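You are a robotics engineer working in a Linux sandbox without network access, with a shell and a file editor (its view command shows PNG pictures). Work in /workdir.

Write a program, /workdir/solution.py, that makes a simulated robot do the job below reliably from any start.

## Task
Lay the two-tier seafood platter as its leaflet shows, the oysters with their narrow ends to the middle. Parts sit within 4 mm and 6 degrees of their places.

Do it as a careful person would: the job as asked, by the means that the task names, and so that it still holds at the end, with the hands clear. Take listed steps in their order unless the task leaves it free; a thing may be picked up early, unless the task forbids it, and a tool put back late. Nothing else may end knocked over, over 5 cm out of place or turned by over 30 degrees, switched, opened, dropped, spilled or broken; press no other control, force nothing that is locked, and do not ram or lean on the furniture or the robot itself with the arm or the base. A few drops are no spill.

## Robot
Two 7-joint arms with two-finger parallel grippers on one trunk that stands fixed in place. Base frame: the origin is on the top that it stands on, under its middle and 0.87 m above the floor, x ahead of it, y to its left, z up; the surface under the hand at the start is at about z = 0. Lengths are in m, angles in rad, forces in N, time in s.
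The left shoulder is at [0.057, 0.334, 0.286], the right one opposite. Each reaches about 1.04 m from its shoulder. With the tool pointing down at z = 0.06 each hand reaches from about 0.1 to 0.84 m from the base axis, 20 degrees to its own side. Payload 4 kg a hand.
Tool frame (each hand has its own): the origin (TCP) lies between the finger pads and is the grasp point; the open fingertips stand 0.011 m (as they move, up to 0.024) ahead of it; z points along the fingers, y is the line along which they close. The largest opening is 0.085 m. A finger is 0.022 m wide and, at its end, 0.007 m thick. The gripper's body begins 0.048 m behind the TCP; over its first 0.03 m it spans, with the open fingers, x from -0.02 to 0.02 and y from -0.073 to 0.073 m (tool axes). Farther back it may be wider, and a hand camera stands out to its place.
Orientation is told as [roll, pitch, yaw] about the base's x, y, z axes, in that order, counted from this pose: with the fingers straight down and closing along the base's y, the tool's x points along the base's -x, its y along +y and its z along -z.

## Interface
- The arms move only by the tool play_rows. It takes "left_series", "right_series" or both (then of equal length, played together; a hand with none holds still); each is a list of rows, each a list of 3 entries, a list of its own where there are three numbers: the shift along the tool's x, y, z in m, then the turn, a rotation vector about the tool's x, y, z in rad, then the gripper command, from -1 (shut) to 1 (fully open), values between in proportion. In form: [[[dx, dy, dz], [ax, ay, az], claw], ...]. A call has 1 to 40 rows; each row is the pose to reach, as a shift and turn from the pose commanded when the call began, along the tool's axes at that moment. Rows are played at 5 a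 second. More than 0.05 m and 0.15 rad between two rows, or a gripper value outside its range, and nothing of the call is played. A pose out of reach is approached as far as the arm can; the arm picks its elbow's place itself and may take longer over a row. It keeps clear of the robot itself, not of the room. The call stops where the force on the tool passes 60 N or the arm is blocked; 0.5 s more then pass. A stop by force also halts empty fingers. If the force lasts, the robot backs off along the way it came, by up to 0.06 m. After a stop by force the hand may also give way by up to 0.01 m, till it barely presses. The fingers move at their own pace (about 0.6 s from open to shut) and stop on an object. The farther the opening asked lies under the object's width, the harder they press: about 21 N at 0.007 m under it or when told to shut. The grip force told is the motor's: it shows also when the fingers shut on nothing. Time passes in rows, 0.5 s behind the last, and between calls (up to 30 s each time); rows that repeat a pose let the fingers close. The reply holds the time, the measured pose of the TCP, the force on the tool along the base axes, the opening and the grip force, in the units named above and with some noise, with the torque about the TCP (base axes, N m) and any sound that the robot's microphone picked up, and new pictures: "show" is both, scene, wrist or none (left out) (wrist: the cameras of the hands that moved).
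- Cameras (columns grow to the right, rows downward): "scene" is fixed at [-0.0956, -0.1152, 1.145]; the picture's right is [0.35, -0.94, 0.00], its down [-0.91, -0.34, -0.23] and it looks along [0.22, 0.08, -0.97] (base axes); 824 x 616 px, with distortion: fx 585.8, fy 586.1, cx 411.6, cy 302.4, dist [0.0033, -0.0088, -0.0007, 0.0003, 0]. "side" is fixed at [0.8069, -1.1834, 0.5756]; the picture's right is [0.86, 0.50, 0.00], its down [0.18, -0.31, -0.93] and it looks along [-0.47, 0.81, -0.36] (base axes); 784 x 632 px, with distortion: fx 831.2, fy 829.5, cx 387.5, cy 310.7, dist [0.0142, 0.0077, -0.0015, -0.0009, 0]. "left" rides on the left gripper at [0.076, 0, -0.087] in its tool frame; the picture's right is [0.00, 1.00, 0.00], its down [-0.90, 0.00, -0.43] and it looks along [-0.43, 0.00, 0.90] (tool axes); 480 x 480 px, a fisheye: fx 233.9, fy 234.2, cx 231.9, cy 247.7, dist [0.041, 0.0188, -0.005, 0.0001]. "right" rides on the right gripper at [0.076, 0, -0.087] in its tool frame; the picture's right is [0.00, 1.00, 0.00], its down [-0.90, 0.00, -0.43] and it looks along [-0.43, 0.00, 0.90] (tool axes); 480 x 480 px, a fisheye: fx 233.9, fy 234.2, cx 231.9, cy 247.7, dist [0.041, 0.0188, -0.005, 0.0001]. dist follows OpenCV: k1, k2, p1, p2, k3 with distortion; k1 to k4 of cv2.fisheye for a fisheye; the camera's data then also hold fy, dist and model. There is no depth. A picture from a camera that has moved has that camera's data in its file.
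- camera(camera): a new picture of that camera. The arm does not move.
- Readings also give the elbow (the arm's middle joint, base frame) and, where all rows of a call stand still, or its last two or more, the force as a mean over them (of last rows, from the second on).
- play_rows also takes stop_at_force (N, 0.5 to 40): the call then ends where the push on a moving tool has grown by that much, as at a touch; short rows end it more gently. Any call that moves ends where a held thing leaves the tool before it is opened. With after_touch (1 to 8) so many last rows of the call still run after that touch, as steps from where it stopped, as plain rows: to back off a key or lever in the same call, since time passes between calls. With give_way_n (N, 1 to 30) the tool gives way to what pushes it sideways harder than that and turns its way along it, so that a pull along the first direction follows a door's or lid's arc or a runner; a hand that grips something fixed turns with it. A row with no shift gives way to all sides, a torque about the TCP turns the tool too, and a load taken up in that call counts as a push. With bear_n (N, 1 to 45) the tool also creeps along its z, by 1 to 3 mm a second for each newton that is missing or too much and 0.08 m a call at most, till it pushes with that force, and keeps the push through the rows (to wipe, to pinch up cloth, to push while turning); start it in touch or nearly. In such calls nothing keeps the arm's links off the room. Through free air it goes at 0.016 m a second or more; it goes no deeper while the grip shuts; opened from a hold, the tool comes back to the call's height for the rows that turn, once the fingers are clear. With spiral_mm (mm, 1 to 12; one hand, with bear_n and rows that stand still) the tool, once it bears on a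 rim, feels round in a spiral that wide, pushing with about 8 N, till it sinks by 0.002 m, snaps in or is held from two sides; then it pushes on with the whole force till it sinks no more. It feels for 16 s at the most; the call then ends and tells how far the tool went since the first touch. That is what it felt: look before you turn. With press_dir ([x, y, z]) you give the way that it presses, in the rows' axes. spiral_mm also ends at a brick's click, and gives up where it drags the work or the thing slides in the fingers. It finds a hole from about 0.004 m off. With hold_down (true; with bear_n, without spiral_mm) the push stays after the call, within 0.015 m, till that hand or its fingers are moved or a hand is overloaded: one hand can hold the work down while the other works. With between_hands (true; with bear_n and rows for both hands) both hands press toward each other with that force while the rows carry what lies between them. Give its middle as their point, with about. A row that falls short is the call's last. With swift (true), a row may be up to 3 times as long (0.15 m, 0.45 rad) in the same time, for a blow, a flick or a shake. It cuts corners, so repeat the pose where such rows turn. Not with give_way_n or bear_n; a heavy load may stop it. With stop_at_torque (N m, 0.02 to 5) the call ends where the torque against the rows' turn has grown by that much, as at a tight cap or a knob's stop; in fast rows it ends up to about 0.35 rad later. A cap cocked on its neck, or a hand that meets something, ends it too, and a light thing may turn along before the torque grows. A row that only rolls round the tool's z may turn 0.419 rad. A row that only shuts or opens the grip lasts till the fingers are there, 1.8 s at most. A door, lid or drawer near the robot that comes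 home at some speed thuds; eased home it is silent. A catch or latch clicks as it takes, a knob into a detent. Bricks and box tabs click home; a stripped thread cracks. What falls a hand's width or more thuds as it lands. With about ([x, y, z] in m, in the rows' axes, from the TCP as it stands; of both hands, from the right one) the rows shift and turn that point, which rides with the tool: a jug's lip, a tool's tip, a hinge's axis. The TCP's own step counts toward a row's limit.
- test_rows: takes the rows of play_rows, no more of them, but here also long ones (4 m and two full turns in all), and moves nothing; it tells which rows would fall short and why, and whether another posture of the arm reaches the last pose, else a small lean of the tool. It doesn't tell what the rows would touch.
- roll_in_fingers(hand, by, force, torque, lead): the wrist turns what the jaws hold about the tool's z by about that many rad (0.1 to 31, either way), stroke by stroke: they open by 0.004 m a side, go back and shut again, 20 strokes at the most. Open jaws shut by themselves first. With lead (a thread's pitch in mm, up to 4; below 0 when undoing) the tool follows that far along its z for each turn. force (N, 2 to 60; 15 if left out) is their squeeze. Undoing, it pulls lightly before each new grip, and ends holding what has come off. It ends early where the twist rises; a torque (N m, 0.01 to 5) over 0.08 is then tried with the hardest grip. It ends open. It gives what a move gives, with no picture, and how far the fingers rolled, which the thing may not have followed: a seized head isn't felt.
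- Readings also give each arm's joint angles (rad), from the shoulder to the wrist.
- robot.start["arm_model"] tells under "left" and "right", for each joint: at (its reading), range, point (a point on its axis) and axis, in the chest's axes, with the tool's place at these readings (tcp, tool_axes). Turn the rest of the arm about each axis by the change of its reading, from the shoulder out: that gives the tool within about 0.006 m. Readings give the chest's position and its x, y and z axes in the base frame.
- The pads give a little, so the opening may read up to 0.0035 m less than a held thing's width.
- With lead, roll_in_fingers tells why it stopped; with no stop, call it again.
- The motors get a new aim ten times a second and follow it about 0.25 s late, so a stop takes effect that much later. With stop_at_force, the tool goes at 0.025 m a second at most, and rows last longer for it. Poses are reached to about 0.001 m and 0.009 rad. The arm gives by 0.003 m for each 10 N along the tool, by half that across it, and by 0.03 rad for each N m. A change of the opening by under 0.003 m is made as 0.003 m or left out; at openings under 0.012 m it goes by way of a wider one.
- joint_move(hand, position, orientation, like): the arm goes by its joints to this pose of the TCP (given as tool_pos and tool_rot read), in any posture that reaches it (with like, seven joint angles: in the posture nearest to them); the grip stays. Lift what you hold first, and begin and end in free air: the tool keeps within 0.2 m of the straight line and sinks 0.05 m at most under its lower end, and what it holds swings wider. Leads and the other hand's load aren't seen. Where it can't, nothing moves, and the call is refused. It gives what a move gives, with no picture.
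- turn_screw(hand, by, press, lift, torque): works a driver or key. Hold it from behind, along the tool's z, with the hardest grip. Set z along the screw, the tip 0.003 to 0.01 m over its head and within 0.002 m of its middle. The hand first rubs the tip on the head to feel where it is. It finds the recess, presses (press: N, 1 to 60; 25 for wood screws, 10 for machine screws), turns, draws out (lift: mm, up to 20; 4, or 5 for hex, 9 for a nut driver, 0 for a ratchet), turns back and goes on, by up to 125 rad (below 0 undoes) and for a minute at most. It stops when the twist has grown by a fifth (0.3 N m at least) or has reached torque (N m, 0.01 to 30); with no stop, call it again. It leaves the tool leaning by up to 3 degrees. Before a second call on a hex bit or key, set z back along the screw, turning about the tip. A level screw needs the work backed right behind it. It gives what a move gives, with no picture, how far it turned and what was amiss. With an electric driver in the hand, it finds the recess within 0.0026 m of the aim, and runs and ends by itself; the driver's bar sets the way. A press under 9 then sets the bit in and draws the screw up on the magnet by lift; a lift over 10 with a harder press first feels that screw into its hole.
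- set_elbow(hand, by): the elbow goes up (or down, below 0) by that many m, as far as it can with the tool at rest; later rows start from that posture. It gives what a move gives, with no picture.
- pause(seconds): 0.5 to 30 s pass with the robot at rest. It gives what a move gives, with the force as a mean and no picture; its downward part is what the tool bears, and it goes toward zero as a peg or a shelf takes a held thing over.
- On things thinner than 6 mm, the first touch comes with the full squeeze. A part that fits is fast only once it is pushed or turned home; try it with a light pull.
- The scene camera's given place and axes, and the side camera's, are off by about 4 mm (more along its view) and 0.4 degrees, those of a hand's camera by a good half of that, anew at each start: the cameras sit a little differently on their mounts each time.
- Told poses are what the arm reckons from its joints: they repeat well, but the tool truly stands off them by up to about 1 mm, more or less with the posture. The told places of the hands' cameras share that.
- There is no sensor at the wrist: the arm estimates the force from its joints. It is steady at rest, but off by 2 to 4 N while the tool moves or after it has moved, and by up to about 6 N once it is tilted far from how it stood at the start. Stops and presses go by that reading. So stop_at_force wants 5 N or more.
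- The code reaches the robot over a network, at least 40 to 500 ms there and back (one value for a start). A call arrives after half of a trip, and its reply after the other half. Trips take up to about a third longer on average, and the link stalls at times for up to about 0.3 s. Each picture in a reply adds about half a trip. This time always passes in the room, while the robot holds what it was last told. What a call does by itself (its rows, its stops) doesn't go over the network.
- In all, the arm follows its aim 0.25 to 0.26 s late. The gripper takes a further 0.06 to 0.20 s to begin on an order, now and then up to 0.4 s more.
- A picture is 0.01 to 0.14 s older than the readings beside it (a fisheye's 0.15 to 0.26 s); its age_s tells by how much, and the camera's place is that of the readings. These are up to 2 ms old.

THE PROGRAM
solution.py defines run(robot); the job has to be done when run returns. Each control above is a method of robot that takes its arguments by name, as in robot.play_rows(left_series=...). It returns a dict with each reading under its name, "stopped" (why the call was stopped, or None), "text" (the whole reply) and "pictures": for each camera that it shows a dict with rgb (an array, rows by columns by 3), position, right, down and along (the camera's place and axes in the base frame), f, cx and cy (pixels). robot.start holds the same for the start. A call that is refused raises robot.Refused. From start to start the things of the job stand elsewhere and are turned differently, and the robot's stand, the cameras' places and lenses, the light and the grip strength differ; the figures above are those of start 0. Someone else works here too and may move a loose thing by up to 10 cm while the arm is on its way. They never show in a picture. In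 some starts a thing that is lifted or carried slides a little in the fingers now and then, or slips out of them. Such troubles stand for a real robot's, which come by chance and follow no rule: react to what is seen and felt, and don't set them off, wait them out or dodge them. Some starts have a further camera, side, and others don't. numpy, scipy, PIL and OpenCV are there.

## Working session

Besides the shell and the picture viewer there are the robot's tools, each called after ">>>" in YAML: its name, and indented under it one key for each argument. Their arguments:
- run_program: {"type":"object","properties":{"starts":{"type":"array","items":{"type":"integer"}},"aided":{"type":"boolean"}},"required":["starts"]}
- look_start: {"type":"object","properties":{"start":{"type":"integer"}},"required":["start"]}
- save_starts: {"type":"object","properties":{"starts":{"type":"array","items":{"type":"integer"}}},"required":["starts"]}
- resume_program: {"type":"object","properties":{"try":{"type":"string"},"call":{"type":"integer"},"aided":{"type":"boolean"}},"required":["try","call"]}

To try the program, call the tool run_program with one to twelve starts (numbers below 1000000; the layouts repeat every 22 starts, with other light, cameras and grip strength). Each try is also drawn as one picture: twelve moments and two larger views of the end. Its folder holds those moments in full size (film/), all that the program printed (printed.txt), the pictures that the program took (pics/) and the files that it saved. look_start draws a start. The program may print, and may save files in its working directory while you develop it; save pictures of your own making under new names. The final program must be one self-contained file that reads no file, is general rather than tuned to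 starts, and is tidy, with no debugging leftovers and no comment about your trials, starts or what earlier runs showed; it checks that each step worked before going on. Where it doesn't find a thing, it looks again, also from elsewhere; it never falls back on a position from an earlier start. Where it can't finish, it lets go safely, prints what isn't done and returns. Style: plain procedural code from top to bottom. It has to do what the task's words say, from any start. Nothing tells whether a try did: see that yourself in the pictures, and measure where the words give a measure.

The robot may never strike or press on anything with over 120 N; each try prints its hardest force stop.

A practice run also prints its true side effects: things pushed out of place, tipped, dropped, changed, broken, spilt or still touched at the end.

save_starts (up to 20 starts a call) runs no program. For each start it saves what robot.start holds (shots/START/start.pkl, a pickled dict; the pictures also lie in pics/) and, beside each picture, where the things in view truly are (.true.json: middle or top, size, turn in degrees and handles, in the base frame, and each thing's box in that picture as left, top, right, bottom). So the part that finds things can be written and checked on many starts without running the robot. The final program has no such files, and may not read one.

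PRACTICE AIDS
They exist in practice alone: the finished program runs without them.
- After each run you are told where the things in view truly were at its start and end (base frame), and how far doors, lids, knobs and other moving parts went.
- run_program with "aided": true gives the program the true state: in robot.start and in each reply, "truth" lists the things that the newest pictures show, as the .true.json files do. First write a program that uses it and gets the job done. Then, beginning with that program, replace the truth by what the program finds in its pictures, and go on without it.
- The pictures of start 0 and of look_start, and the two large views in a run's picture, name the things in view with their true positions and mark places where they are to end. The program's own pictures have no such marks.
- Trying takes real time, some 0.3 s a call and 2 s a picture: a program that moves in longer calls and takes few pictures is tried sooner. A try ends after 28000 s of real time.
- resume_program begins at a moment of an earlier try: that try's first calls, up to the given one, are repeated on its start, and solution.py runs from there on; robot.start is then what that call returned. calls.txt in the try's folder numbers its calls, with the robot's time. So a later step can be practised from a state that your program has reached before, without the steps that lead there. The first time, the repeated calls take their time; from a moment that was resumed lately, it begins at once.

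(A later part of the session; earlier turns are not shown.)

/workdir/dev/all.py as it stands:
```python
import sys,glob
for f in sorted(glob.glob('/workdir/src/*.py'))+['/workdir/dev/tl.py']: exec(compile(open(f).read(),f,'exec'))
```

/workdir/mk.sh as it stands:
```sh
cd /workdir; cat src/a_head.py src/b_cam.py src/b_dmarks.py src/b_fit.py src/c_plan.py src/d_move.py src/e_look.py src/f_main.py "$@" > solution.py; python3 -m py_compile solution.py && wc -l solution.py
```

```bash
cd /workdir; cat src/f_main.py; cat dev/inject.py; cat dev/br.sh
```

```text
# ---------------------------------------------------------------- handling

def holding(job, plan):
    opening = job.now[plan.hand + "_opening"]
    pressing = job.now[plan.hand + "_gripper_force"] > 3
    return pressing and job.opening[plan.hand] + 0.0007 < opening < plan.hold.width + 0.008


def alike(a, b):
    differences = np.abs([a.pick - b.pick, a.place - b.place])
    return a.hand == b.hand and np.all(differences < [0.03, 0.03, 0.03, 0.3, 0.15, 0.15])


def approach(job, part, holds):
    """Choose how to carry a part with one of the holds, and bring that hand above it."""
    hand = KINDS[part.kind].hand
    park(job, other(hand))
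    plans = plan_move(job, part, holds, [hand])
    if not plans or plans[0].cost > 3.5:
        park(job, hand)
        plans = plan_move(job, part, holds, HANDS)
    for _ in range(6):
        if not plans:
            break
        plan = min(plans, key=lambda plan: plan.cost + sum(alike(plan, failed) for failed in job.failed))
        plans = [rest for rest in plans if not alike(rest, plan)]
        job.failed.append(plan)
        try:
            swing_to(job, plan.hand, plan.joints)
        except Trouble:
            continue
        if in_reach(job, plan.hand, [stance_pose(plan.pick), *carry_poses(job, part, plan), stance_pose(plan.place)]):
            return plan
    return None


def take_hold(job, part, plan):
    """Come down on a part, looking twice on the way, and close the fingers on it."""
    hand, kind, planned = plan.hand, part.kind, part.pose
    spare = hand_room(job, plan.pick[None], min(plan.hold.width + 0.008, WIDE_OPEN), obstacles(job, part))[0]
    set_fingers(job, hand, plan.hold.width + np.clip(0.004 + spare, 0.007, 0.016))
    for last in (False, True):
        seen = part in notice(job, look(job, hand), part)
        if last and not seen:
            raise Trouble(f"the {kind} is no longer there")
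        pick = carried_along(plan.pick, kind, planned, part.pose)
        room = hand_room(job, pick[None], job.opening[hand], obstacles(job, part))[0]
        if part.doubtful or abs(pick[3] - plan.pick[3]) > 0.15 or room <= 0:
            raise Trouble(f"things round the {kind} have moved")
        way = [backed_off(stance_pose(pick), distance) for distance in ((0.035, 0) if last else (0.045,))]
        arrive(job, hand, way, 0.005, stop_at_force=10)
    plan.pick = pick
    for squeeze in plan.hold.squeezes:
        set_fingers(job, hand, squeeze)
        if job.now[hand + "_gripper_force"] > 6:
            break
    limits = flat_limits(kind, 0.005, min(turn_play(job, part), 0.1))
    pose, score = (part.pose, 1) if is_tumbled(part.pose) else fit([look(job, hand)], kind, part.pose, limits)
    if not holding(job, plan) or score < 0.3:
        raise Trouble(f"the grip on the {kind} is not good")
    part.pose = pose


def pose_in_hand(view, kind, held):
    """A held part's pose in the tool's frame; it counts as no more tilted unless the view clearly says so."""
    pose = view.tool @ held
    pads = view.tool @ make_pose([0, 0, 0.01])
    if kind in SEATED:
        steady, score = fit([view], kind, pose, [0.002, 0.002, 0.002, 0.04, 0.04, 0.07], pads, draws=1500)
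    else:
        steady, score = locate(view, kind, pose, 0.008, 0.1)
    slid, gain = fit([view], kind, pose, [0.012, 0.003, 0.012, 0.08, 0.6, 0.2], pads, draws=8000)
    if gain > max(score + (0.08 if kind in SEATED else 0.15), 0.35):
        return np.linalg.inv(view.tool) @ slid
    return np.linalg.inv(view.tool) @ steady if score > 0.3 else held


def lower(job, plan, stance):
    """Move a held part above a stance and lower it until it touches; return how far short that was."""
    hand = plan.hand
    short = max(tool_now(job, hand)[2, 3] - stance[2], 0.008)
    arrive(job, hand, [shifted(stance_pose(stance), short * UP)], 0.015)
    for attempt in range(4):
        if holding(job, plan):
            glide(job, hand, [shifted(stance_pose(stance), -0.012 * UP)], 0.003, stop_at_force=6)
        if not holding(job, plan):
            raise Trouble("the part has slipped out")
        before, short = short, tool_now(job, hand)[2, 3] - stance[2]
        if short < 0.005 or attempt and before - short < 0.002:
            break
    return short


def set_down(job, part, plan):
    """Aim the held part at its goal and lower it, and do so anew until it rests there."""
    hand, kind, goal = plan.hand, part.kind, plan.goal
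    view = look(job, hand)
    if not view.anchored:
        check_platter(job, view)
    for aside in [0 * UP, *circle(0.003, 0, 6)] if kind in SEATED else [0 * UP] * 3:
        plan.held = pose_in_hand(view, kind, plan.held)
        place = carried_along(plan.place, kind, stance_pose(plan.place) @ plan.held, shifted(goal, aside))
        short = lower(job, plan, place)
        if kind in SEATED and short < 0.005:
            return
        if kind not in SEATED:
            if short > 0.012:
                raise Trouble(f"something is in the way of the {kind}")
            view = look(job, hand)
            pose, score = locate(view, kind, goal, 0.01, 0.2)
            if score < SURE or apart(pose, goal) < 0.0017 and abs(turn_between(kind, pose, goal)) < 0.04:
                return
            plan.held = np.linalg.inv(view.tool) @ pose
        arrive(job, hand, [shifted(tool_now(job, hand), 0.012 * UP)], 0.01)
        view = look(job, hand)
    if kind in SEATED:
        raise Trouble(f"the {kind} does not go down into its seat")
    lower(job, plan, place)


def carry(job, part, plan):
    """Take the held part over to its goal; put it back if it cannot be set down there."""
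    hand = plan.hand
    plan.held = np.linalg.inv(tool_now(job, hand)) @ part.pose
    way = carry_poses(job, part, plan)
    job.handled.add(part.kind)
    try:
        arrive(job, hand, way[:1], 0.015)
        if part.kind in SEATED:
            plan.held = pose_in_hand(look(job, hand), part.kind, plan.held)
        arrive(job, hand, way[1:])
        if on_platter(job, plan.goal[:, 3]):
            set_down(job, part, plan)
        else:
            lower(job, plan, plan.place)
    except Trouble:
        if holding(job, plan):
            nearest = np.argmin([apart(pose, tool_now(job, hand)) for pose in way])
            glide(job, hand, way[nearest::-1])
            lower(job, plan, carried_along(plan.pick, part.kind, stance_pose(plan.pick) @ plan.held, part.pose))
        raise
    finally:
        pose = tool_now(job, hand) @ plan.held
        part.pose = make_pose(on_floor(job, part.kind, pose[:3, 3]), yaw_of(pose) * UP)


def move_part(job, part, plan):
    """Pick a part up, put it down at its goal and see where it has come to rest."""
    hand = plan.hand
    try:
        take_hold(job, part, plan)
        carry(job, part, plan)
    finally:
        part.doubtful = True
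        if job.opening[hand] < plan.hold.width:
            set_fingers(job, hand, max(plan.hold.width, job.now[hand + "_opening"] - 0.004) + 0.01)
        glide(job, hand, [backed_off(tool_now(job, hand), 0.045)], 0.012)
    pose, score = locate(look(job, hand), part.kind, part.pose, 0.008, turn_play(job, part))
    if score > (FAIR if part.kind in SEATED else SURE):
        part.pose, part.doubtful = pose, False


# ----------------------------------------------------------------- the job

def make_room(job, crowded):
    """Set a part that cannot be taken to its place upright on a free spot, or else one of its neighbours."""
    near = [part for part in job.parts if part.shifts < 5 and apart(part.pose, crowded.pose) < 0.2
            and (not part.place or part.kind in SKINS and apart(part.pose, crowded.pose) < 0.09)]
    for part in sorted(near, key=lambda part: apart(part.pose, crowded.pose) + 0.02 * part.shifts):
        spots = roomy_spots(job, part, crowded)
        if not spots:
            continue
        if part.kind in SKINS:
            holds = makeshift_holds(job, part, spots)
        else:
            holds = [proper_hold(part.kind, [make_pose(spot, yaw_of(part.pose) * UP) for spot in spots])]
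        plan = approach(job, part, holds)
        if plan:
            part.place, part.shifts = None, part.shifts + 1
            move_part(job, part, plan)
            part.doubtful = True
            return
    raise Trouble(f"the {crowded.kind} cannot be reached")


def make_sure(job, part):
    """Clear up any doubt about how a part lies."""
    if part.doubtful and not examine(job, part):
        job.parts.remove(part)
        raise Trouble(f"the {part.kind} is not where it was")


def places_for(job, part, places):
    """Those of the places to which a part can go straight away."""
    fitting = [place for place in places if place[0] == part.kind and not is_tumbled(part.pose)]
    fitting = [place for place in fitting if apart(goal_pose(job, place), part.pose) < 0.02] or fitting
    room = 0.05 if part.kind == "urchin" else 0.058
    return [place for place in fitting if all(known.place or apart(known.pose, goal_pose(job, place)) > room
                                              for known in job.parts if known is not part)]


def lay_one(job, places):
    """Lay one part in one of the free places of a step; parts that lie astray come first."""
    loose = [part for part in job.parts if not part.place]
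    for part in loose:
        make_sure(job, part)
    due = sorted((part for part in loose if part.kind in [place[0] for place in places]),
                 key=lambda part: apart(part.pose, make_pose(job.arms[KINDS[part.kind].hand].shoulder)))
    due = sorted(filter(is_astray, loose), key=lambda part: -middle_of(part)[2]) or due
    for part in due:
        fitting = places_for(job, part, places)
        if any(misplacement(job, part, place) < 0.5 for place in fitting):
            break
        goals = [goal_pose(job, place) for place in fitting]
        plan = goals and approach(job, part, [proper_hold(part.kind, goals)])
        if plan:
            move_part(job, part, plan)
            make_sure(job, part)
            break
    else:
        return make_room(job, due[0])
    place = min(fitting, key=lambda place: apart(goal_pose(job, place), part.pose))
    job.tries[place] = job.tries.get(place, 0) + 1
    if misplacement(job, part, place) > min(0.42 + 0.08 * job.tries[place], 0.75):
        part.doubtful = True
        raise Trouble(f"the {part.kind} is not in its place yet")
    part.place = place
    job.failed.clear()


def free_places(job):
    """The places that are still empty, step by step."""
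    steps = [[place for place in step if place not in [part.place for part in job.parts]] for step in LEAFLET]
    return [step for step in steps if step]


def find_parts(job):
    """Search the whole counter for the parts that are missing, and more closely for one that has fallen."""
    for _ in range(3):
        if survey(job, views_of_counter(job)):
            return
        for _, post in lookouts(job):
            for part in [Part(kind, post) for kind in job.handled if missing(job, kind)]:
                if examine(job, part):
                    job.parts.append(part)
    if not all_found(job):
        raise Trouble("not found: " + ", ".join(kind for kind in KINDS if missing(job, kind)))


def lay_platter(job):
    measure_platter(job)
    checked, troubles = True, 0
    for _ in range(80):
        if not all_found(job):
            find_parts(job)
        steps = free_places(job)
        try:
            if not checked:
                inspect(job)
                checked = True
            elif not steps:
                return
            else:
                lay_one(job, steps[0])
                checked, troubles = len(free_places(job)) == len(steps), 0
        except Trouble as trouble:
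            checked, troubles = False, troubles + 1
            if troubles > 9:
                raise
            print(f"Trying again: {trouble}")
    raise Trouble("too many attempts")


def run(robot):
    job = SimpleNamespace(robot=robot, now=robot.start, platter=make_pose([0.36, 0, 0]), parts=[],
                          handled=set(), failed=[], tries={}, rounds=0,
                          arms={hand: read_arm(robot.start, hand) for hand in HANDS},
                          opening=dict.fromkeys(HANDS, WIDE_OPEN), drift=dict.fromkeys(HANDS, np.zeros(3)))
    job.mount = {hand: np.linalg.inv(tool_now(job, hand)) @ camera_pose(robot.start["pictures"][hand])
                 for hand in HANDS}
    try:
        lay_platter(job)
    except Trouble as trouble:
        print(f"Stopping: {trouble}")
    for hand in HANDS:
        try:
            park(job, hand)
        except Trouble as trouble:
            print(f"The {hand} hand stays where it is: {trouble}")
    left = [place[0] for step in free_places(job) for place in step]
    print("Not laid: " + ", ".join(left) if left else "The platter is laid.")


# ---- development: drop parts on purpose
_RNG=np.random.default_rng(); _DROP=[None]; _N=[0]
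_W=np.array([1]*4+[1]*6+[1.6,1.6]+[1]*3,float)
_WHEN=set(_RNG.choice(15,3,replace=False,p=_W/_W.sum()).tolist())
_carry,_glide=carry,glide
def carry(job,part,plan):
    _DROP[0]=None; n=sum(bool(q.place) for q in job.parts)
    if n in _WHEN and on_platter(job,plan.goal[:,3]): _WHEN.remove(n); _DROP[0]=(part,plan)
    return _carry(job,part,plan)
def glide(job,hand,way,step=0.03,**o):
    if job.now['t']>2500: print('TIME'); raise SystemExit(0)
    if not _DROP[0] or len(way)<5: return _glide(job,hand,way,step,**o)
    part,plan=_DROP[0]; _DROP[0]=None
    origin=tool_now(job,hand); poses=eased([origin,*way],step)[:40]; k=int(_RNG.integers(0,len(poses)-3))
    if part.kind in SKINS and _RNG.random()<0.6:
        st=as_stance(poses[k]); st[2]+=0.03; up=stance_pose(st); st[4]=1.05 if st[4]<0.3 else -0.6
        if part.kind=='oyster' and _RNG.random()<0.6: st[4]=0.2; st[5]=_RNG.choice([-.8,.8])
        _glide(job,hand,[*poses[:k+1:3],up]); _glide(job,hand,[stance_pose(st)]); o=job.opening[hand]
        set_fingers(job,hand,0.085); _glide(job,hand,[shifted(stance_pose(st),0.02*UP),shifted(up,0.02*UP)]); set_fingers(job,hand,o); how='tilted'
    else:
        rows=as_rows(job,hand,origin,poses[:k+3]); how='plain'
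        for r in rows[k:]: r[2]=min(1,r[2]+0.5)
        job.now=job.robot.play_rows(**{hand+'_series':rows})
    at=tool_now(job,hand)
    job.now=job.robot.pause(seconds=1); job.now['stopped']='dropped on purpose'; _LAST.append((part,at,hand,how))
    return job.now['stopped']
_LAST=[]; _move_part=move_part
def move_part(job,part,plan):
    try: return _move_part(job,part,plan)
    finally:
        if _LAST:
            _,at,hand,how=_LAST.pop(); park(job,hand); take_picture(job,'scene'); T=list(_T[0] or []); take_picture(job,hand); T+=_T[0] or []
            known=[middle_of(q) for q in job.parts if q is not part and q.kind==part.kind]
            T=[t for t in T if part.kind in t['name'] and all(np.linalg.norm(t['centre']-c)>0.012 for c in known)]
            t=min(T,key=lambda t:np.linalg.norm(t['centre'][:2]-at[:2,3]),default=None)
            print('DROP',how,part.kind,f'z{at[2,3]:.2f}',t and f"went {np.linalg.norm(t['centre'][:2]-at[:2,3])*1000:.0f} r{np.linalg.norm(t['centre'][:2]-job.platter[:2,3])*1000:.0f} z{t['centre'][2]} tilt {t['tilt']}")
# brief: br.sh run from to [width]
sh /workdir/dev/ev.sh $1 $2 $3 400 | grep -vE "drift|#[0-9]|notice|inspect|misplacement 0.[0-5]" | sed 's/ | .*//; s/pick \[[^ ]* *[^ ]* *[^ ]* */pick [/; s/  */ /g' | cut -c1-${4:-150}
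```

```bash
cd /workdir; sh mk.sh; cat dev/trace.py; cat dev/ev.sh; cat dev/mock.py
```

```text
1600 solution.py


# ---- development tracing
import pickle, sys, builtins, traceback, time
_LOG=[]; _OUT=open('out.txt','w'); _J=[None]
np.set_printoptions(precision=3,suppress=True,linewidth=200)
def _p(*a): builtins.print('%6.1f'%(_J[0].now['t'] if _J[0] else 0),*a,file=_OUT,flush=True)
def print(*a,**k): _p('PRINT',*a); 'on purpose' in str(a[0]) or builtins.print('%.0f'%_J[0].now['t'],*[str(x).replace('Trying again: ','')[:90] for x in a])
def _s(P): return f"({P[0,3]*1000:.1f},{P[1,3]*1000:.1f},{P[2,3]*1000:.1f} y{np.degrees(yaw_of(P)):.1f} t{np.degrees(tilt_of(P)):.1f})"
def _wrap(name,show):
    f=globals()[name]
    def g(*a,**k):
        if hasattr(a[0],'robot'): _J[0]=a[0]
        r=f(*a,**k)
        try: t=show(r,*a)
        except Exception as e: t='TRACEBUG '+repr(e)
        if t: _p(name,t)
        return r
    globals()[name]=g
def _pic(r,job,cam,p):
    p=dict(p); p['rgb']=cv2.imencode('.png',p['rgb'])[1]
    tag=[f.name for f in traceback.extract_stack() if f.name not in('g','_pic','look','look_down','take_picture','views_round','<genexpr>','views_of_counter','<listcomp>','<lambda>')][-1]
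    p.update(cam=cam,tag=tag,pose=r.pose,platter=job.platter,parts=[(q.kind,q.pose,q.place) for q in job.parts],read={k:v for k,v in job.now.items() if k not in('pictures','text','truth','arm_model')},truth=_T[0])
    _LOG.append(p); return f'#{len(_LOG)-1} {cam} {tag}'
_wrap('view_of',_pic)
_wrap('calibrate',lambda r,job,h:f'{h} {_s(job.platter)} mount {job.mount[h][:3,3]*1000}')
_F=[]
_wrap('locate',lambda r,v,k,P,sh,tu:_F.append(f"{'*' if tu<1 else ''}{k}:{r[1]:.2f}{_s(r[0])}") if r[1]>0.45 or tu<1 else None)
_wrap('locate_leaning',lambda r,vs,part,*a:_F.append(f"~{len(vs)}{part.kind}:{r[1]:.2f}{_s(r[0])}") if r[1]>0.55 or len(vs)>1 else None)
_wrap('locate_tumbled',lambda r,job,part,vs:f'{part.kind}:{r[1]:.2f}{_s(r[0])} {_true(job,Part(part.kind,r[0]))}')
_wrap('locate_by_top',lambda r,job,part,vs:f'{len(vs)} {part.kind}:{r[1]:.2f}{_s(r[0])}')
def _flush(*a):
    t=' '.join(_F); _F.clear(); return t or '-'
_wrap('notice',_flush); _wrap('inspect',_flush); _wrap('move_part',_flush); _wrap('set_down',_flush)
_wrap('examine',lambda r,job,part:f'{r} {part.kind} {_s(part.pose)} {_true(job,part)} | '+' '.join(_flush().split(') ')[::-1]))
_wrap('look',lambda r,job,h:job.drift[h].any() and f'drift {job.drift[h][:2]*1000}')
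_wrap('make_room',lambda r,job,part:part.kind)
_T=[None]
def _true(job,part):
    if not _T[0]: return ''
    t=min((t for t in _T[0] if part.kind in t['name']),key=lambda t:np.linalg.norm(t['centre'][:2]-part.pose[:2,3]),default=None)
    c=part.pose[:3]@[0,0,KINDS[part.kind].height/2,1]
    return t and f"TRUE d{np.round((c-t['centre'])*1000)} y{t['yaw']} t{t['tilt']}"
def take_picture(job,camera):
    r=job.robot.camera(camera=camera); _T[0]=r.get('truth'); return view_of(job,camera,r['pictures'][camera])
_wrap('approach',lambda r,job,part,*a:f'{part.kind} {_s(part.pose)} '+(f'{r.hand} pick {r.pick} place {r.place} cost {r.cost:.1f} w{r.hold.width*1000:.0f} gt{np.degrees(tilt_of(r.goal)):.0f}' if r else 'NONE'))
def in_reach(job,hand,way):
    t=job.robot.test_rows(**{hand+'_series':as_rows(job,hand,tool_now(job,hand),way)})['text']
    if 'would fall short' in t: _p('OUT OF REACH',joints_now(job,hand),t[:500].replace('\n',' '))
    return 'would fall short' not in t
_wrap('holding',lambda r,job,p:(not r or abs(job.now[p.hand+'_opening']-p.hold.width)>0.0015) and f"{r} {job.now[p.hand+'_opening']} {job.now[p.hand+'_gripper_force']}")
_wrap('pose_in_hand',lambda r,v,k,held:f"shift {np.round((r[:3,3]-held[:3,3])*1000,1)} turn {np.round(np.degrees(Rotation.from_matrix(r[:3,:3]@held[:3,:3].T).as_rotvec()),1)} score {agreement(v,k,(v.tool@r)[None])}")
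_wrap('lower',lambda r,job,p,*a:f"{r*1000:.1f} {job.now[p.hand+'_wrist_force']}")
_wrap('misplacement',lambda r,job,part,place:r<5 and (r>0.45 or (part in job.parts and not part.place)) and f"{r:.2f} {place} {_s(part.pose)}")
_wrap('spot_platter',lambda r,vs:r[1] and f'{r[1]:.2f} {(r[0]-_J[0].platter)[:2,3]*1000} {np.degrees(wrap(twist_between(_J[0].platter,r[0]),np.pi)):.2f}')
_wrap('take_hold',lambda r,job,part,p:f"{part.kind} {job.opening[p.hand]*1000:.1f} {job.now[p.hand+'_opening']} {job.now[p.hand+'_gripper_force']} {_true(job,part)}")
_wrap('glide',lambda r,*a:r and 'as much as' not in r and r)
_run=run
def run(robot):
    t0=time.process_time()
    try: _run(robot)
    except Exception as e: _p(traceback.format_exc()); builtins.print('CRASH',repr(e)); raise SystemExit(1)
    finally: _p('cpu',time.process_time()-t0); pickle.dump(_LOG,open('log.pkl','wb'))
# usage: ev.sh run from to [width]
awk -v a=$2 -v b=$3 '$1>=a && $1<=b' /workdir/runs/$1/out.txt | grep -v "track_platter" | sed 's/ view_of / /; s/ t0\.0)/)/g; s/\.0 y/ y/g' | cut -c1-${4:-150}
"""logic test: kinematic robot and truth-based scores"""
exec(open('/workdir/dev/all.py').read())
import traceback
class Refused(Exception): pass
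W=SimpleNamespace()
def keypts(kind):
    if kind=='socket': return np.zeros((1,3)),1
    if kind=='platter': return np.array([[0,0,SOCKET_Z],[0.048,0,SOCKET_Z]]),2
    s=KINDS[kind]
    pts=[[0,0,s.height],[0,0,s.height-0.012]]
    if s.folds!=ROUND: pts.append([s.radius*0.6,0,s.height])
    return np.array(pts),(1 if s.folds==ROUND else s.folds)
def agreement(view,kind,poses,count=None,tumbled=False):
    pts,folds=keypts(kind)
    if tumbled and kind in SKINS: pts=np.vstack([[0,0,KINDS[kind].height/2]]*2+[pts])
    if count: pts=pts[:1]
    if kind=='socket': T=[W.platter@make_pose(s) for s in SOCKETS] if not any(p.kind=='dish' and apart(p.pose,W.platter)<0.05 for p in W.parts) else []
    elif kind=='platter': T=[W.platter]
    else: T=[p.pose for p in W.parts if p.kind==kind and (tumbled or tilt_of(p.pose)<0.9)]
    best=np.zeros(len(poses)); px=project(view,transform(poses,pts))
    for t in T:
        u=project(view,transform(t,pts))[0]
        if not(0<u[0]<view.free.shape[1]-1 and 0<u[1]<view.free.shape[0]-1) or not view.free[int(u[1]),int(u[0])]: continue
        sc=np.linalg.norm(t[:3,3]-view.pose[:3,3])/view.focal[0]
        for f in range(1 if count else folds):
            d=np.linalg.norm(px-project(view,transform(t@make_pose(turn=2*np.pi*f/folds*UP),pts)),axis=-1).mean(-1)*sc
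            best=np.maximum(best,0.9/(1+d/0.004)*(d<0.012))
    return best
def make_view(picture,pose,tool=None,opening=0):
    view = SimpleNamespace(pose=pose, tool=tool, rgb=picture["rgb"],
                           fisheye=picture["model"] == "fisheye", dist=[float(k) for k in picture["dist"]],
                           focal=[float(picture["f"]), float(picture["fy"])], centre=[float(picture["cx"]), float(picture["cy"])])
    view.free = np.ones(view.rgb.shape[:2],np.float32) if tool is None else free_pixels(view, opening)
    return view
def floor_of(p):
    d=apart(p.pose,W.platter)
    on=lambda k:any(q.kind==k and q is not p and apart(q.pose,W.platter)<0.02 for q in W.parts)
    if d<0.065 and on('dish'): return 0.124
    if d<0.03 and p.kind=='dish' and on('stand'): return 0.106
    return 0.016 if d<0.16 else KINDS[p.kind].start_z
def settle(p,upright):
    if upright: p.pose=make_pose(middle_of(p),yaw_of(p.pose)*UP)
    p.pose=shifted(p.pose,(floor_of(p)-transform(p.pose,body_points(p.kind))[:,2].min())*UP)
class Robot:
    Refused=Refused
    def __init__(s,i,events):
        st,T=load_start(i); s.start=st; s.arms={h:read_arm(st,h) for h in HANDS}; s.t=0; s.calls=0; s.pics=0; s.events=events
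        s.j={h:np.array(st[h+'_joint angles']) for h in HANDS}; s.op=dict.fromkeys(HANDS,0.085); s.held={}
        s.P={h:stance_pose(np.r_[st[h+'_tool_pos'],st[h+'_tool_rot'][::-1]]) for h in HANDS}
        W.parts=[Part(NAMES[t['name']],true_pose(t)) for t in T if t['name']!='ice platter']
        P=[true_pose(t) for t in T if t['name']=='ice platter'][0]; W.platter=make_pose(P[:3,3],wrap(yaw_of(P),np.pi)*UP)
    def reply(s,stopped=None):
        s.calls+=1; r={'t':s.t,'stopped':stopped,'text':'','pictures':{}}
        for h in HANDS:
            st=as_stance(s.P[h]); r.update({h+'_tool_pos':list(st[:3]),h+'_tool_rot':list(st[3:][::-1]),h+'_joint angles':list(s.j[h]),h+'_opening':s.op[h],h+'_gripper_force':10 if h in s.held else 0,h+'_wrist_force':[0,0,0]})
        s.events(s); return r
    def goto(s,h,P):
        s.P[h]=P
        if h in s.held: s.held[h][0].pose=P@s.held[h][1]
        j=SimpleNamespace(platter=W.platter,parts=W.parts)
        mine=s.held.get(h,[None])[0] or min(W.parts,key=lambda p:np.linalg.norm(transform(p.pose,body_points(p.kind))-P[:3,3],axis=1).min())
        if P[2,3]<0.25 and hand_room(j,as_stance(P)[None],s.op[h],obstacles(j,mine))[0]<=0 and s.t>getattr(s,'lastc',-9)+8: s.lastc=s.t; print('%.0f'%s.t,'!! COLLISION',h,as_stance(P))
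    def play_rows(s,left_series=None,right_series=None,stop_at_force=None):
        h='left' if left_series else 'right'; rows=left_series or right_series; O=s.P[h]; assert len(rows)<=40; stop=None; last=np.eye(4)
        for sh,tu,claw in rows:
            R=make_pose(sh,tu); a,b=difference(last,R); last=R
            assert np.linalg.norm(a)<=0.05 and np.linalg.norm(b)<=0.15,(a,b)
            P=O@R; s.t+=0.2
            j,e=follow(s.arms[h],s.j[h][None],P[None],4); s.j[h]=j[0]; s.goto(h,P)
            if h in s.held:
                p=s.held[h][0]; under=floor_of(p)-transform(p.pose,body_points(p.kind))[:,2].min()
                if under>0.001:
                    s.goto(h,shifted(P,under*UP)); stop='as much as'
                    if not stop_at_force: print('!! RAMMED',p.kind,under)
                    break
        want=(claw+1)/2*0.085; s.t+=0.7
        if h in s.held and want>s.op[h]:
            p=s.held.pop(h)[0]; settle(p,tilt_of(p.pose)<1.2)
        if h not in s.held:
            for p in W.parts:
                loc=transform(np.linalg.inv(s.P[h])@p.pose,body_points(p.kind)); w=KINDS[p.kind].width
                if p.kind in SKINS: w=np.ptp(loc[:,1])-0.001
                inside=np.any(np.all(abs(loc-[0,0,0.008])<[0.012,s.op[h]/2,0.022],1))
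                if inside and want<w<=s.op[h]+1e-4: s.held[h]=(p,np.linalg.inv(s.P[h])@p.pose); want=w; break
            s.op[h]=want
        return s.reply(stop)
    def pause(s,seconds): return s.reply()
    def test_rows(s,**k): s.calls+=1; return {'text':''}
    def joint_move(s,hand,position,orientation,like):
        s.j[hand]=np.array(like); s.t+=3; s.goto(hand,stance_pose(np.r_[position,orientation[::-1]])); return s.reply()
    def camera(s,camera):
        s.pics+=1; r=s.reply(); r['pictures']={camera:s.start['pictures'][camera]}; return r
def events_for(seed,drops,moves,plat=0):
    rng=np.random.default_rng(seed)
    def ev(s):
        for h,(p,_) in list(s.held.items()):
            if p.kind not in SEATED and tilt_of(p.pose)<0.1 and p.pose[2,3]>floor_of(p)+0.01 and rng.random()<drops:
                del s.held[h]; s.op[h]-=0.02
                p.pose=make_pose([*(p.pose[:2,3]+rng.normal(0,0.004,2)),floor_of(p)],(yaw_of(p.pose)+rng.normal(0,0.2))*UP)
                t=rng.choice([0,0,0.4,0.8,1.3,np.pi]); p.pose=p.pose@make_pose(turn=[t,0,0]); settle(p,0); print('%.0f'%s.t,'** drop',p.kind,p.pose[:3,3],t)
        if rng.random()<moves:
            c=[p for p in W.parts if apart(p.pose,W.platter)>0.17 and p not in [x[0] for x in s.held.values()]]
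            for _ in range(30 if c else 0):
                p=c[rng.integers(len(c))]; Q=shifted(p.pose,polar(rng.uniform(.03,.1),rng.uniform(0,7),0))@make_pose(turn=rng.normal(0,0.3)*UP)
                j=SimpleNamespace(platter=W.platter,parts=W.parts)
                if apart(Q,W.platter)>0.17 and Q[0,3]>0.1 and (Q[0,3]<W.platter[0,3]+0.15 or abs(Q[1,3]-W.platter[1,3])>0.26) and all(apart(Q,q.pose)>0.05 for q in W.parts if q is not p) and KDTree(obstacles(j,p)[:,:2]).query(transform(Q,body_points(p.kind))[:,:2])[0].min()>0.008 and min(np.linalg.norm(s.P[h][:3,3]-x[:3,3]) for h in HANDS for x in(Q,p.pose))>0.09+KINDS[p.kind].radius:
                    p.pose=Q; print('%.0f'%s.t,'** move',p.kind,Q[:3,3]); break
    return ev
def trial(i,ev):
    r=Robot(i,ev); t0=time.time()
    try: run(r)
    except Exception: traceback.print_exc()
    j=SimpleNamespace(platter=W.platter)
    worst=max(min(misplacement(j,p,pl) for p in W.parts if p.kind==pl[0]) for st in LEAFLET for pl in st)
    print(f'== start {i} worst {worst:.2f} calls {r.calls} pics {r.pics} t {r.t:.0f} cpu {time.time()-t0:.0f}',flush=True)
if __name__=='__main__':
    import os
    for x in os.environ.get('TRACE','').split(): os.chdir('/workdir/tmp'); exec(open(f'/workdir/dev/{x}.py').read())
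    d,m=float(sys.argv[1]),float(sys.argv[2])
    for i in map(int,sys.argv[3:]): trial(i%22,events_for(i,d,m))
```

```bash
cd /workdir; grep -n DROP runs/015_start*/out.txt | cut -c1-160; sh dev/br.sh 015_start109 0 3000 | tail -60
```

```text
runs/015_start100/out.txt:43: 173.3 PRINT DROP tilted lemon z0.20 went 24 r372 z0.014 tilt 0
runs/015_start100/out.txt:181: 563.5 PRINT DROP plain oyster z0.09 went 71 r74 z0.037 tilt 4
runs/015_start100/out.txt:568:1821.5 PRINT DROP plain urchin z0.18 went 81 r126 z0.05 tilt 180
runs/015_start101/out.txt:59: 180.4 PRINT DROP tilted lemon z0.18 went 10 r301 z0.014 tilt 0
runs/015_start101/out.txt:263: 766.2 PRINT DROP plain stand z0.16 went 57 r263 z0.047 tilt 85
runs/015_start102/out.txt:78: 232.7 PRINT DROP plain lemon z0.10 went 93 r92 z0.039 tilt 80
runs/015_start102/out.txt:267: 762.1 PRINT DROP tilted oyster z0.14 went 29 r210 z0.014 tilt 22
runs/015_start102/out.txt:406:1146.7 PRINT DROP plain urchin z0.11 went 71 r282 z0.018 tilt 0
runs/015_start103/out.txt:58: 232.2 PRINT DROP tilted pot z0.14 went 9 r46 z0.04 tilt 91
runs/015_start104/out.txt:244: 659.1 PRINT DROP plain stand z0.16 went 84 r76 z0.075 tilt 0
runs/015_start104/out.txt:301: 796.8 PRINT DROP plain dish z0.15 went 60 r294 z0.017 tilt 0
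runs/015_start104/out.txt:395:1011.6 PRINT DROP plain urchin z0.15 went 58 r195 z0.014 tilt 180
runs/015_start105/out.txt:177: 543.6 PRINT DROP tilted oyster z0.13 went 20 r216 z0.016 tilt 30
runs/015_start105/out.txt:377:1034.2 PRINT DROP plain urchin z0.14 went 40 r184 z0.014 tilt 180
runs/015_start106/out.txt:79: 278.8 PRINT DROP tilted lemon z0.13 went 14 r64 z0.035 tilt 36
runs/015_start106/out.txt:223: 694.1 PRINT DROP plain oyster z0.09 went 98 r173 z0.02 tilt 73
runs/015_start107/out.txt:79: 214.9 PRINT DROP plain lemon z0.10 went 54 r200 z0.014 tilt 0
runs/015_start107/out.txt:145: 385.4 PRINT DROP tilted oyster z0.13 went 41 r322 z0.014 tilt 0
runs/015_start107/out.txt:189: 523.4 PRINT DROP plain oyster z0.09 went 39 r118 z0.027 tilt 6
runs/015_start108/out.txt:158: 431.1 PRINT DROP tilted oyster z0.13 went 15 r199 z0.017 tilt 11
runs/015_start108/out.txt:243: 636.9 PRINT DROP plain oyster z0.09 went 38 r236 z0.014 tilt 0
runs/015_start108/out.txt:318: 812.3 PRINT DROP plain stand z0.16 went 174 r221 z0.044 tilt 80
runs/015_start109/out.txt:115: 409.3 PRINT DROP tilted lemon z0.20 went 70 r371 z0.014 tilt 180
runs/015_start109/out.txt:283:1010.2 PRINT DROP tilted oyster z0.15 went 21 r80 z0.028 tilt 7
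runs/015_start109/out.txt:348:1227.1 PRINT DROP tilted oyster z0.14 went 33 r106 z0.046 tilt 0
1667.1 lower -0.3 [0.0, 1.4, 1.3]
1671.0 PRINT Trying again: something is in the way of the oyster
1684.2 spot_platter 1.00 [-0.01 -0.02] 0.04
1715.0 locate_by_top 3 oyster:0.75(473.7,-56.0,34.9 y-48.4 t0.1)
1715.0 examine True oyster (473.7,-56.0,34.9 y-48.4 t0.1) TRUE d[-0. 0. -1.] y-48.0 t0
1728.8 approach oyster (473.7,-56.0,34.9 y-48.4 t0.1) left pick [0.068 2.296 0.262 -0.002] place [ 0.482 -0.071 0.049 2.85 0.262 0. ] cost 1.4 w48 gt0
1745.7 take_hold oyster 43.0 0.048 13.5 TRUE d[-1. 0. -1.] y-48.0 t0
1751.0 pose_in_hand shift [ 0.1 -0.1 0. ] turn [-0.1 0. 0.3] score [0.851]
1758.7 lower 19.0 [-1.2, 2.6, 1.4]
1766.8 lower 0.0 [-1.0, 1.3, 0.6]
1770.8 PRINT Trying again: something is in the way of the oyster
1783.1 spot_platter 0.99 [ 0.015 -0.013] -0.08
1811.7 locate_by_top 3 oyster:0.76(473.8,-55.8,35 y-48.1 t0.8)
1811.7 examine True oyster (473.8,-55.8,35 y-48.1 t0.8) TRUE d[-0. 0. -1.] y-48.0 t0
1823.9 approach oyster (473.8,-55.8,35 y-48.1 t0.8) left pick [0.069 2.295 0.478 -0.015] place [ 0.481 -0.07 0.05 2.85 0.471 0. ] cost 2.0 w48 gt0
1840.2 take_hold oyster 43.0 0.048 12.8 TRUE d[-1. 0. -1.] y-48.0 t0
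1845.7 pose_in_hand shift [0. 0. 0.] turn [ 0. 0. -0.1] score [0.807]
1853.3 lower 19.3 [-0.4, 1.2, 1.8]
1861.3 lower 0.1 [-0.1, 1.3, 1.4]
1865.3 PRINT Trying again: something is in the way of the oyster
1876.8 spot_platter 0.99 [0.021 0.059] 0.16
1897.3 locate_by_top 3 oyster:0.73(473.2,-55.9,35.1 y-48.4 t1.5)
1897.3 examine True oyster (473.2,-55.9,35.1 y-48.4 t1.5) TRUE d[-0. 0. -1.] y-48.0 t0
1911.2 approach oyster (473.2,-55.9,35.1 y-48.4 t1.5) left pick [0.066 2.297 0.013 -0.022] place [ 0.483 -0.071 0.047 2.85 0. 0. ] cost 1.1 w48 gt0
1927.4 take_hold oyster 43.0 0.048 13.1 TRUE d[ 0. 1. -1.] y-48.0 t1
1933.5 pose_in_hand shift [ 0.2 0.1 -0. ] turn [-0. 0. -0.] score [0.783]
1941.7 lower 19.6 [-0.8, 0.9, 1.6]
1949.9 lower 0.1 [0.1, 2.5, 1.8]
1953.9 PRINT Trying again: something is in the way of the oyster
1965.7 spot_platter 1.00 [0.025 0.009] 0.12
1988.0 locate_by_top 3 oyster:0.69(473.6,-55.2,35.2 y-49.0 t0.3)
1988.0 examine True oyster (473.6,-55.2,35.2 y-49.0 t0.3) TRUE d[-0. 1. -1.] y-49.0 t0
2016.8 OUT OF REACH [ 0.946 0.716 0.384 1.197 -0.257 1.274 -2.861] left hand would fall short: row 8, 9, 10, 11, 12 (row 8: joint 7 at its end (1 is a
2026.4 approach oyster (473.6,-55.2,35.2 y-49.0 t0.3) left pick [0.068 2.285 0.266 -0.004] place [ 0.482 -0.071 0.049 2.85 0.262 0. ] cost 1.4 w48 gt0
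2042.0 take_hold oyster 43.0 0.048 13.0 TRUE d[-1. 1. -1.] y-49.0 t0
2047.3 pose_in_hand shift [ 0. -0. 0.] turn [-0. -0. 0.] score [0.868]
2054.8 lower 19.5 [-0.5, 0.7, 1.4]
2062.9 lower 0.1 [0.5, 2.5, 1.8]
2066.9 PRINT Trying again: something is in the way of the oyster
2078.4 spot_platter 0.99 [ 0.005 -0.064] -0.09
2099.5 locate_by_top 3 oyster:0.75(474.0,-54.5,35.3 y-49.0 t0.7)
2099.5 examine True oyster (474.0,-54.5,35.3 y-49.0 t0.7) TRUE d[-0. 0. -1.] y-49.0 t0
2116.9 approach oyster (474.0,-54.5,35.3 y-49.0 t0.7) left pick [0.069 2.277 0.688 -0.014] place [ 0.48 -0.07 0.049 2.85 0.681 -0. ] cost 2.6 w48 gt0
2133.1 take_hold oyster 43.0 0.048 13.2 TRUE d[-0. 0. -1.] y-49.0 t0
2138.4 pose_in_hand shift [-0. 0.1 -0. ] turn [ 0.1 -0. -0.1] score [0.885]
2146.0 lower 19.5 [0.1, 2.1, 0.9]
2154.1 lower 0.2 [0.5, 2.3, 2.5]
2158.1 PRINT Trying again: something is in the way of the oyster
2170.6 spot_platter 0.98 [ 0.088 -0.035] -0.24
2190.9 locate_by_top 3 oyster:0.77(474.0,-54.6,35.3 y-49.3 t0.7)
2190.9 examine True oyster (474.0,-54.6,35.3 y-49.3 t0.7) TRUE d[-0. 0. -1.] y-50.0 t0
2213.5 OUT OF REACH [ 0.974 0.539 0.375 1.555 -0.312 0.833 -2.768] left hand would fall short: row 8, 9, 10, 11, 12 (row 8: joint 7 at its end (1 is a
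2223.1 approach oyster (474.0,-54.6,35.3 y-49.3 t0.7) left pick [0.069 2.275 0.479 -0.011] place [ 0.481 -0.07 0.05 2.85 0.471 0. ] cost 2.0 w48 gt0
2239.4 take_hold oyster 43.0 0.048 13.4 TRUE d[-0. 0. -1.] y-49.0 t0
2244.6 pose_in_hand shift [-0. 0. -0.] turn [ 0.1 -0. -0.1] score [0.828]
2252.3 lower 19.6 [-0.5, 1.9, 1.5]
2260.7 lower 0.2 [0.6, 2.6, 1.0]
2264.6 PRINT Stopping: something is in the way of the oyster
2272.4 PRINT Not laid: oyster, oyster, oyster, stand, dish, urchin, urchin, urchin
2272.4 cpu 375.08526727
```

```bash
cd /workdir; sh dev/br.sh 015_start109 1200 1670 170
```

```text
1215.2 holding False 0.0437 0.0
1227.1 PRINT DROP tilted oyster z0.14 went 33 r106 z0.046 tilt 0
1227.1 PRINT Trying again: dropped on purpose
1233.2 spot_platter 0.98 [-0.025 0.012] -0.09
1241.5 spot_platter 1.04 [-0.017 0.072] -0.16
1246.1 spot_platter 1.08 [-0.011 0.018] 0.04
1253.9 spot_platter 0.97 [-0.004 0.029] 0.10
1280.3 locate_by_top 3 oyster:0.78(474.3,-55.5,35.2 y-48.2 t1.3)
1280.3 examine True oyster (474.3,-55.5,35.2 y-48.2 t1.3) TRUE d[ 0. 0. -1.] y-48.0 t0
1335.8 locate_tumbled oyster:0.36(570.4,-122.7,10.1 y-88.3 t87.9) TRUE d[101. -52. -16.] y-17.0 t0
1335.8 examine False oyster (446.3,-26.6,16 y-45.8) TRUE d[-28. 29. -20.] y-48.0 t0
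1335.8 PRINT Trying again: the oyster is not where it was
1483.1 locate_tumbled oyster:0.23(60.0,-285.5,4.8 y-5.0 t74.7) TRUE d[-202. -219. -19.] y-160.0 t0
1483.1 examine False oyster (176.2,-189.5,0 y0.0) TRUE d[ -86. -114. -16.] y-160.0 t0
1541.5 locate_tumbled oyster:0.52(262.5,-670.7,40.9 y42.8 t144.7) TRUE d[ 6. -596. 7.] y-160.0 t0
1541.5 examine True oyster (262.5,-670.7,40.9 y42.8 t144.7) TRUE d[ 6. -596. 7.] y-160.0 t0
1576.8 spot_platter 0.99 [ 0.004 -0.026] 0.03
1599.5 locate_by_top 3 urchin:0.97(401.3,288.0,4 y-20.1)
1599.5 examine True urchin (401.3,288.0,4 y-20.1) TRUE d[ 1. -0. -1.] y-94.0 t0
1622.5 locate_by_top 3 urchin:0.90(405.8,359.4,4 y-21.1)
1622.5 examine True urchin (405.8,359.4,4 y-21.1) TRUE d[ 2. -1. -0.] y-94.0 t0
1630.1 approach oyster (473.8,-55.5,35.2 y-49.8 t1.3) left pick [0.066 2.273 0.01 -0.02 ] place [ 0.483 -0.071 0.047 2.85 0. 0. ] cost 1.1 w48 gt0
1646.0 take_hold oyster 43.0 0.048 12.7 TRUE d[-0. 1. -1.] y-48.0 t1
1651.3 pose_in_hand shift [0. 0. 0.] turn [ 0. 0. -0.3] score [0.786]
1658.9 lower 19.1 [-0.4, 2.0, 2.3]
1667.1 lower -0.3 [0.0, 1.4, 1.3]
```

```bash
cd /workdir; sh dev/br.sh 015_start100 1800 2600 170
```

```text
1806.1 holding False 0.0627 0.1
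1821.5 PRINT DROP plain urchin z0.18 went 81 r126 z0.05 tilt 180
1821.5 PRINT Trying again: dropped on purpose
1882.7 locate_tumbled oyster:0.00(242.2,-165.1,37.1 y22.5 t102.0) TRUE d[-16. 4. 9.] y-167.0 t0
1882.7 examine False oyster (271.8,-109.2,16 y156.5) TRUE d[ 1. -0. 0.] y157.0 t0
2060.8 locate_tumbled oyster:0.34(241.1,-184.2,48.7 y-162.3 t142.4) TRUE d[-16. -5. 15.] y-167.0 t0
2060.8 examine False oyster (131.5,-139.2,0 y0.0) TRUE d[-132. 39. -16.] y-167.0 t0
2144.1 locate_tumbled oyster:0.27(254.0,-279.5,15.3 y136.9 t63.8) TRUE d[ -3. -95. -6.] y-167.0 t0
2144.1 examine False oyster (161.5,-459.2,0 y0.0) TRUE d[-102. -281. -16.] y-167.0 t0
2206.6 locate_tumbled oyster:0.24(283.9,-308.3,17.9 y154.4 t85.0) TRUE d[ 25. -121. -7.] y-167.0 t0
2206.6 examine False oyster (431.5,-473.4,0 y0.0) TRUE d[ -1. -222. -16.] y-60.0 t0
2250.5 locate_tumbled oyster:0.25(289.4,-107.1,38 y27.3 t126.3) TRUE d[20. -6. 6.] y157.0 t0
2250.5 examine False oyster (335.4,-293.4,0 y0.0) TRUE d[-97. -42. -16.] y-60.0 t0
2344.6 locate_tumbled oyster:0.27(239.4,-43.6,13.6 y55.0 t59.9) TRUE d[-25. 60. -7.] y157.0 t0
2344.6 examine False oyster (131.5,130.8,0 y0.0) TRUE d[-186. 188. -16.] y121.0 t0
2407.4 locate_tumbled oyster:0.30(236.2,317.8,9.5 y-177.7 t76.0) TRUE d[-81. 385. -14.] y121.0 t0
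2407.4 examine False oyster (381.5,186.6,0 y0.0) TRUE d[ 64. 244. -16.] y121.0 t0
2448.3 locate_tumbled oyster:0.27(293.7,63.5,21 y3.4 t104.1) TRUE d[-23. 130. -7.] y121.0 t0
2448.3 examine False oyster (161.5,256.6,0 y0.0) TRUE d[-156. 314. -16.] y121.0 t0
2507.2 PRINT TIME
2507.2 cpu 376.50261618300004
```

```bash
cd /workdir; sh dev/br.sh 015_start103 220 1300 170
```

```text
 232.2 PRINT DROP tilted pot z0.14 went 9 r46 z0.04 tilt 91
 232.2 PRINT Trying again: dropped on purpose
 238.1 spot_platter 0.91 [-0.021 -0.002] 0.02
 284.1 locate_tumbled pot:0.59(345.7,13.1,40.6 y-25.1 t93.3) TRUE d[ 0. 2. -0.] y158.0 t91
 284.1 examine True pot (345.7,13.1,40.6 y-25.1 t93.3) TRUE d[ 0. 2. -0.] y158.0 t91
 316.1 approach pot (345.7,13.1,40.6 y-25.1 t93.3) right pick [0.05 -1.933 0.524 0. ] place [ 0.224 0.154 0.048 -3.503 -0.524 -0. ] cost 6.5 w48 gt33
 333.2 PRINT Trying again: stopped in row 13 (right hand): the force on the tool changed by as much as was asked; the commanded pose now lies on the row's line, as far al
 340.7 spot_platter 0.93 [0.037 0.035] 0.02
 384.8 locate_tumbled pot:0.55(345.0,12.8,40.3 y-19.9 t92.5) TRUE d[-0. 1. -0.] y158.0 t91
 384.8 examine True pot (345.0,12.8,40.3 y-19.9 t92.5) TRUE d[-0. 1. -0.] y158.0 t91
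 419.2 approach pot (345.0,12.8,40.3 y-19.9 t92.5) right pick [0.05 -1.92 0.524 0. ] place [ 0.224 0.154 0.048 -4.276 -0.524 -0. ] cost 6.6 w48 gt33
 436.6 PRINT Trying again: stopped in row 12 (right hand): the force on the tool changed by as much as was asked; the commanded pose now lies on the row's line, as far al
 444.5 spot_platter 0.93 [ 0. -0.067] -0.04
 495.9 locate_tumbled pot:0.57(345.3,13.4,40.7 y-17.1 t94.9) TRUE d[ 0. 2. -1.] y158.0 t91
 495.9 examine True pot (345.3,13.4,40.7 y-17.1 t94.9) TRUE d[ 0. 2. -1.] y158.0 t91
 520.4 approach pot (345.3,13.4,40.7 y-17.1 t94.9) right pick [0.05 -1.914 0.524 -0. ] place [ 0.305 0.175 0.048 -4.27 -0.524 0. ] cost 5.9 w48 gt35
 537.4 PRINT Trying again: stopped in row 11 (right hand): the force on the tool changed by as much as was asked; the commanded pose now lies on the row's line, as far al
 545.4 spot_platter 0.94 [ 0.03 -0.044] 0.02
 589.1 locate_tumbled pot:0.54(333.5,-17.6,41.1 y-21.2 t91.8) TRUE d[-1. -0. 1.] y158.0 t91
 589.1 examine True pot (333.5,-17.6,41.1 y-21.2 t91.8) TRUE d[-1. -0. 1.] y158.0 t91
 618.8 approach pot (333.5,-17.6,41.1 y-21.2 t91.8) right pick [0.049 -1.941 -0. 0. ] place [ 0.223 0.153 0.043 -1.156 1.047 0. ] cost 4.6 w48 gt32
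 632.5 PRINT Trying again: the pot is no longer there
 641.5 spot_platter 0.93 [0.012 0.099] 0.02
 695.9 locate_tumbled pot:0.57(345.1,13.2,40.7 y-17.5 t94.0) TRUE d[-0. 2. -0.] y158.0 t91
 695.9 examine True pot (345.1,13.2,40.7 y-17.5 t94.0) TRUE d[-0. 2. -0.] y158.0 t91
 722.3 approach lemon (398.8,42.1,16 y-14.9) right pick [1.309 0. 0. ] place [0.209 0.162 0.037 2.094 0. 0. ] cost 0.1 w50 gt0
 739.2 holding True 0.048 6.2
 739.2 take_hold lemon 46.0 0.048 6.2 TRUE d[1. 1. 0.] y97.0 t0
 750.4 holding True 0.048 6.5
 755.3 holding True 0.048 6.6
 755.3 lower 0.1 [0.2, -1.0, -0.7]
 759.7 move_part *lemon:0.89(209.5,162.3,0 y30.2)
 759.7 make_room pot
 795.4 locate_by_top 3 lemon:0.65(210.9,162.2,0 y27.2)
 795.4 examine True lemon (210.9,162.2,0 y27.2) TRUE d[1. 1. 0.] y142.0 t0
 811.7 approach pot (345.1,13.8,40.7 y-17.5 t94.0) right pick [0.047 -1.399 1.047 -0. ] place [ 0.183 -0.219 0.036 -1.399 -0.524 -0. ] cost 6.3 w55 gt30
 831.1 PRINT Trying again: the right hand fell short
 838.8 spot_platter 0.91 [-0.003 0.036] 0.11
 882.2 locate_tumbled pot:0.56(344.5,11.9,40.5 y-19.6 t88.1) TRUE d[-1. 0. 1.] y158.0 t91
 882.2 examine True pot (344.5,11.9,40.5 y-19.6 t88.1) TRUE d[-1. 0. 1.] y158.0 t91
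 882.2 PRINT Trying again: the pot cannot be reached
 900.7 spot_platter 0.93 [-0.081 -0.044] 0.17
 900.7 PRINT Trying again: the pot cannot be reached
 905.0 spot_platter 0.92 [-0.038 -0.013] -0.02
 905.0 PRINT Trying again: the pot cannot be reached
 909.2 spot_platter 0.90 [0.033 0.021] -0.22
 909.2 PRINT Trying again: the pot cannot be reached
 913.4 spot_platter 0.90 [0.012 0.053] -0.23
 913.4 PRINT Trying again: the pot cannot be reached
 917.5 spot_platter 0.91 [0.021 0.055] -0.23
 917.5 PRINT Trying again: the pot cannot be reached
 921.8 spot_platter 0.92 [-0.004 0.01 ] -0.23
 921.8 PRINT Trying again: the pot cannot be reached
 925.8 spot_platter 0.91 [ 0.071 -0.039] -0.24
 925.8 PRINT Trying again: the pot cannot be reached
 930.0 spot_platter 0.90 [-0.02 0.041] -0.23
 930.0 PRINT Stopping: the pot cannot be reached
 933.5 PRINT Not laid: lemon, lemon, pot, pot, oyster, oyster, oyster, oyster, oyster, oyster, stand, dish, urchin, urchin, urchin
 933.5 cpu 140.941003636
```

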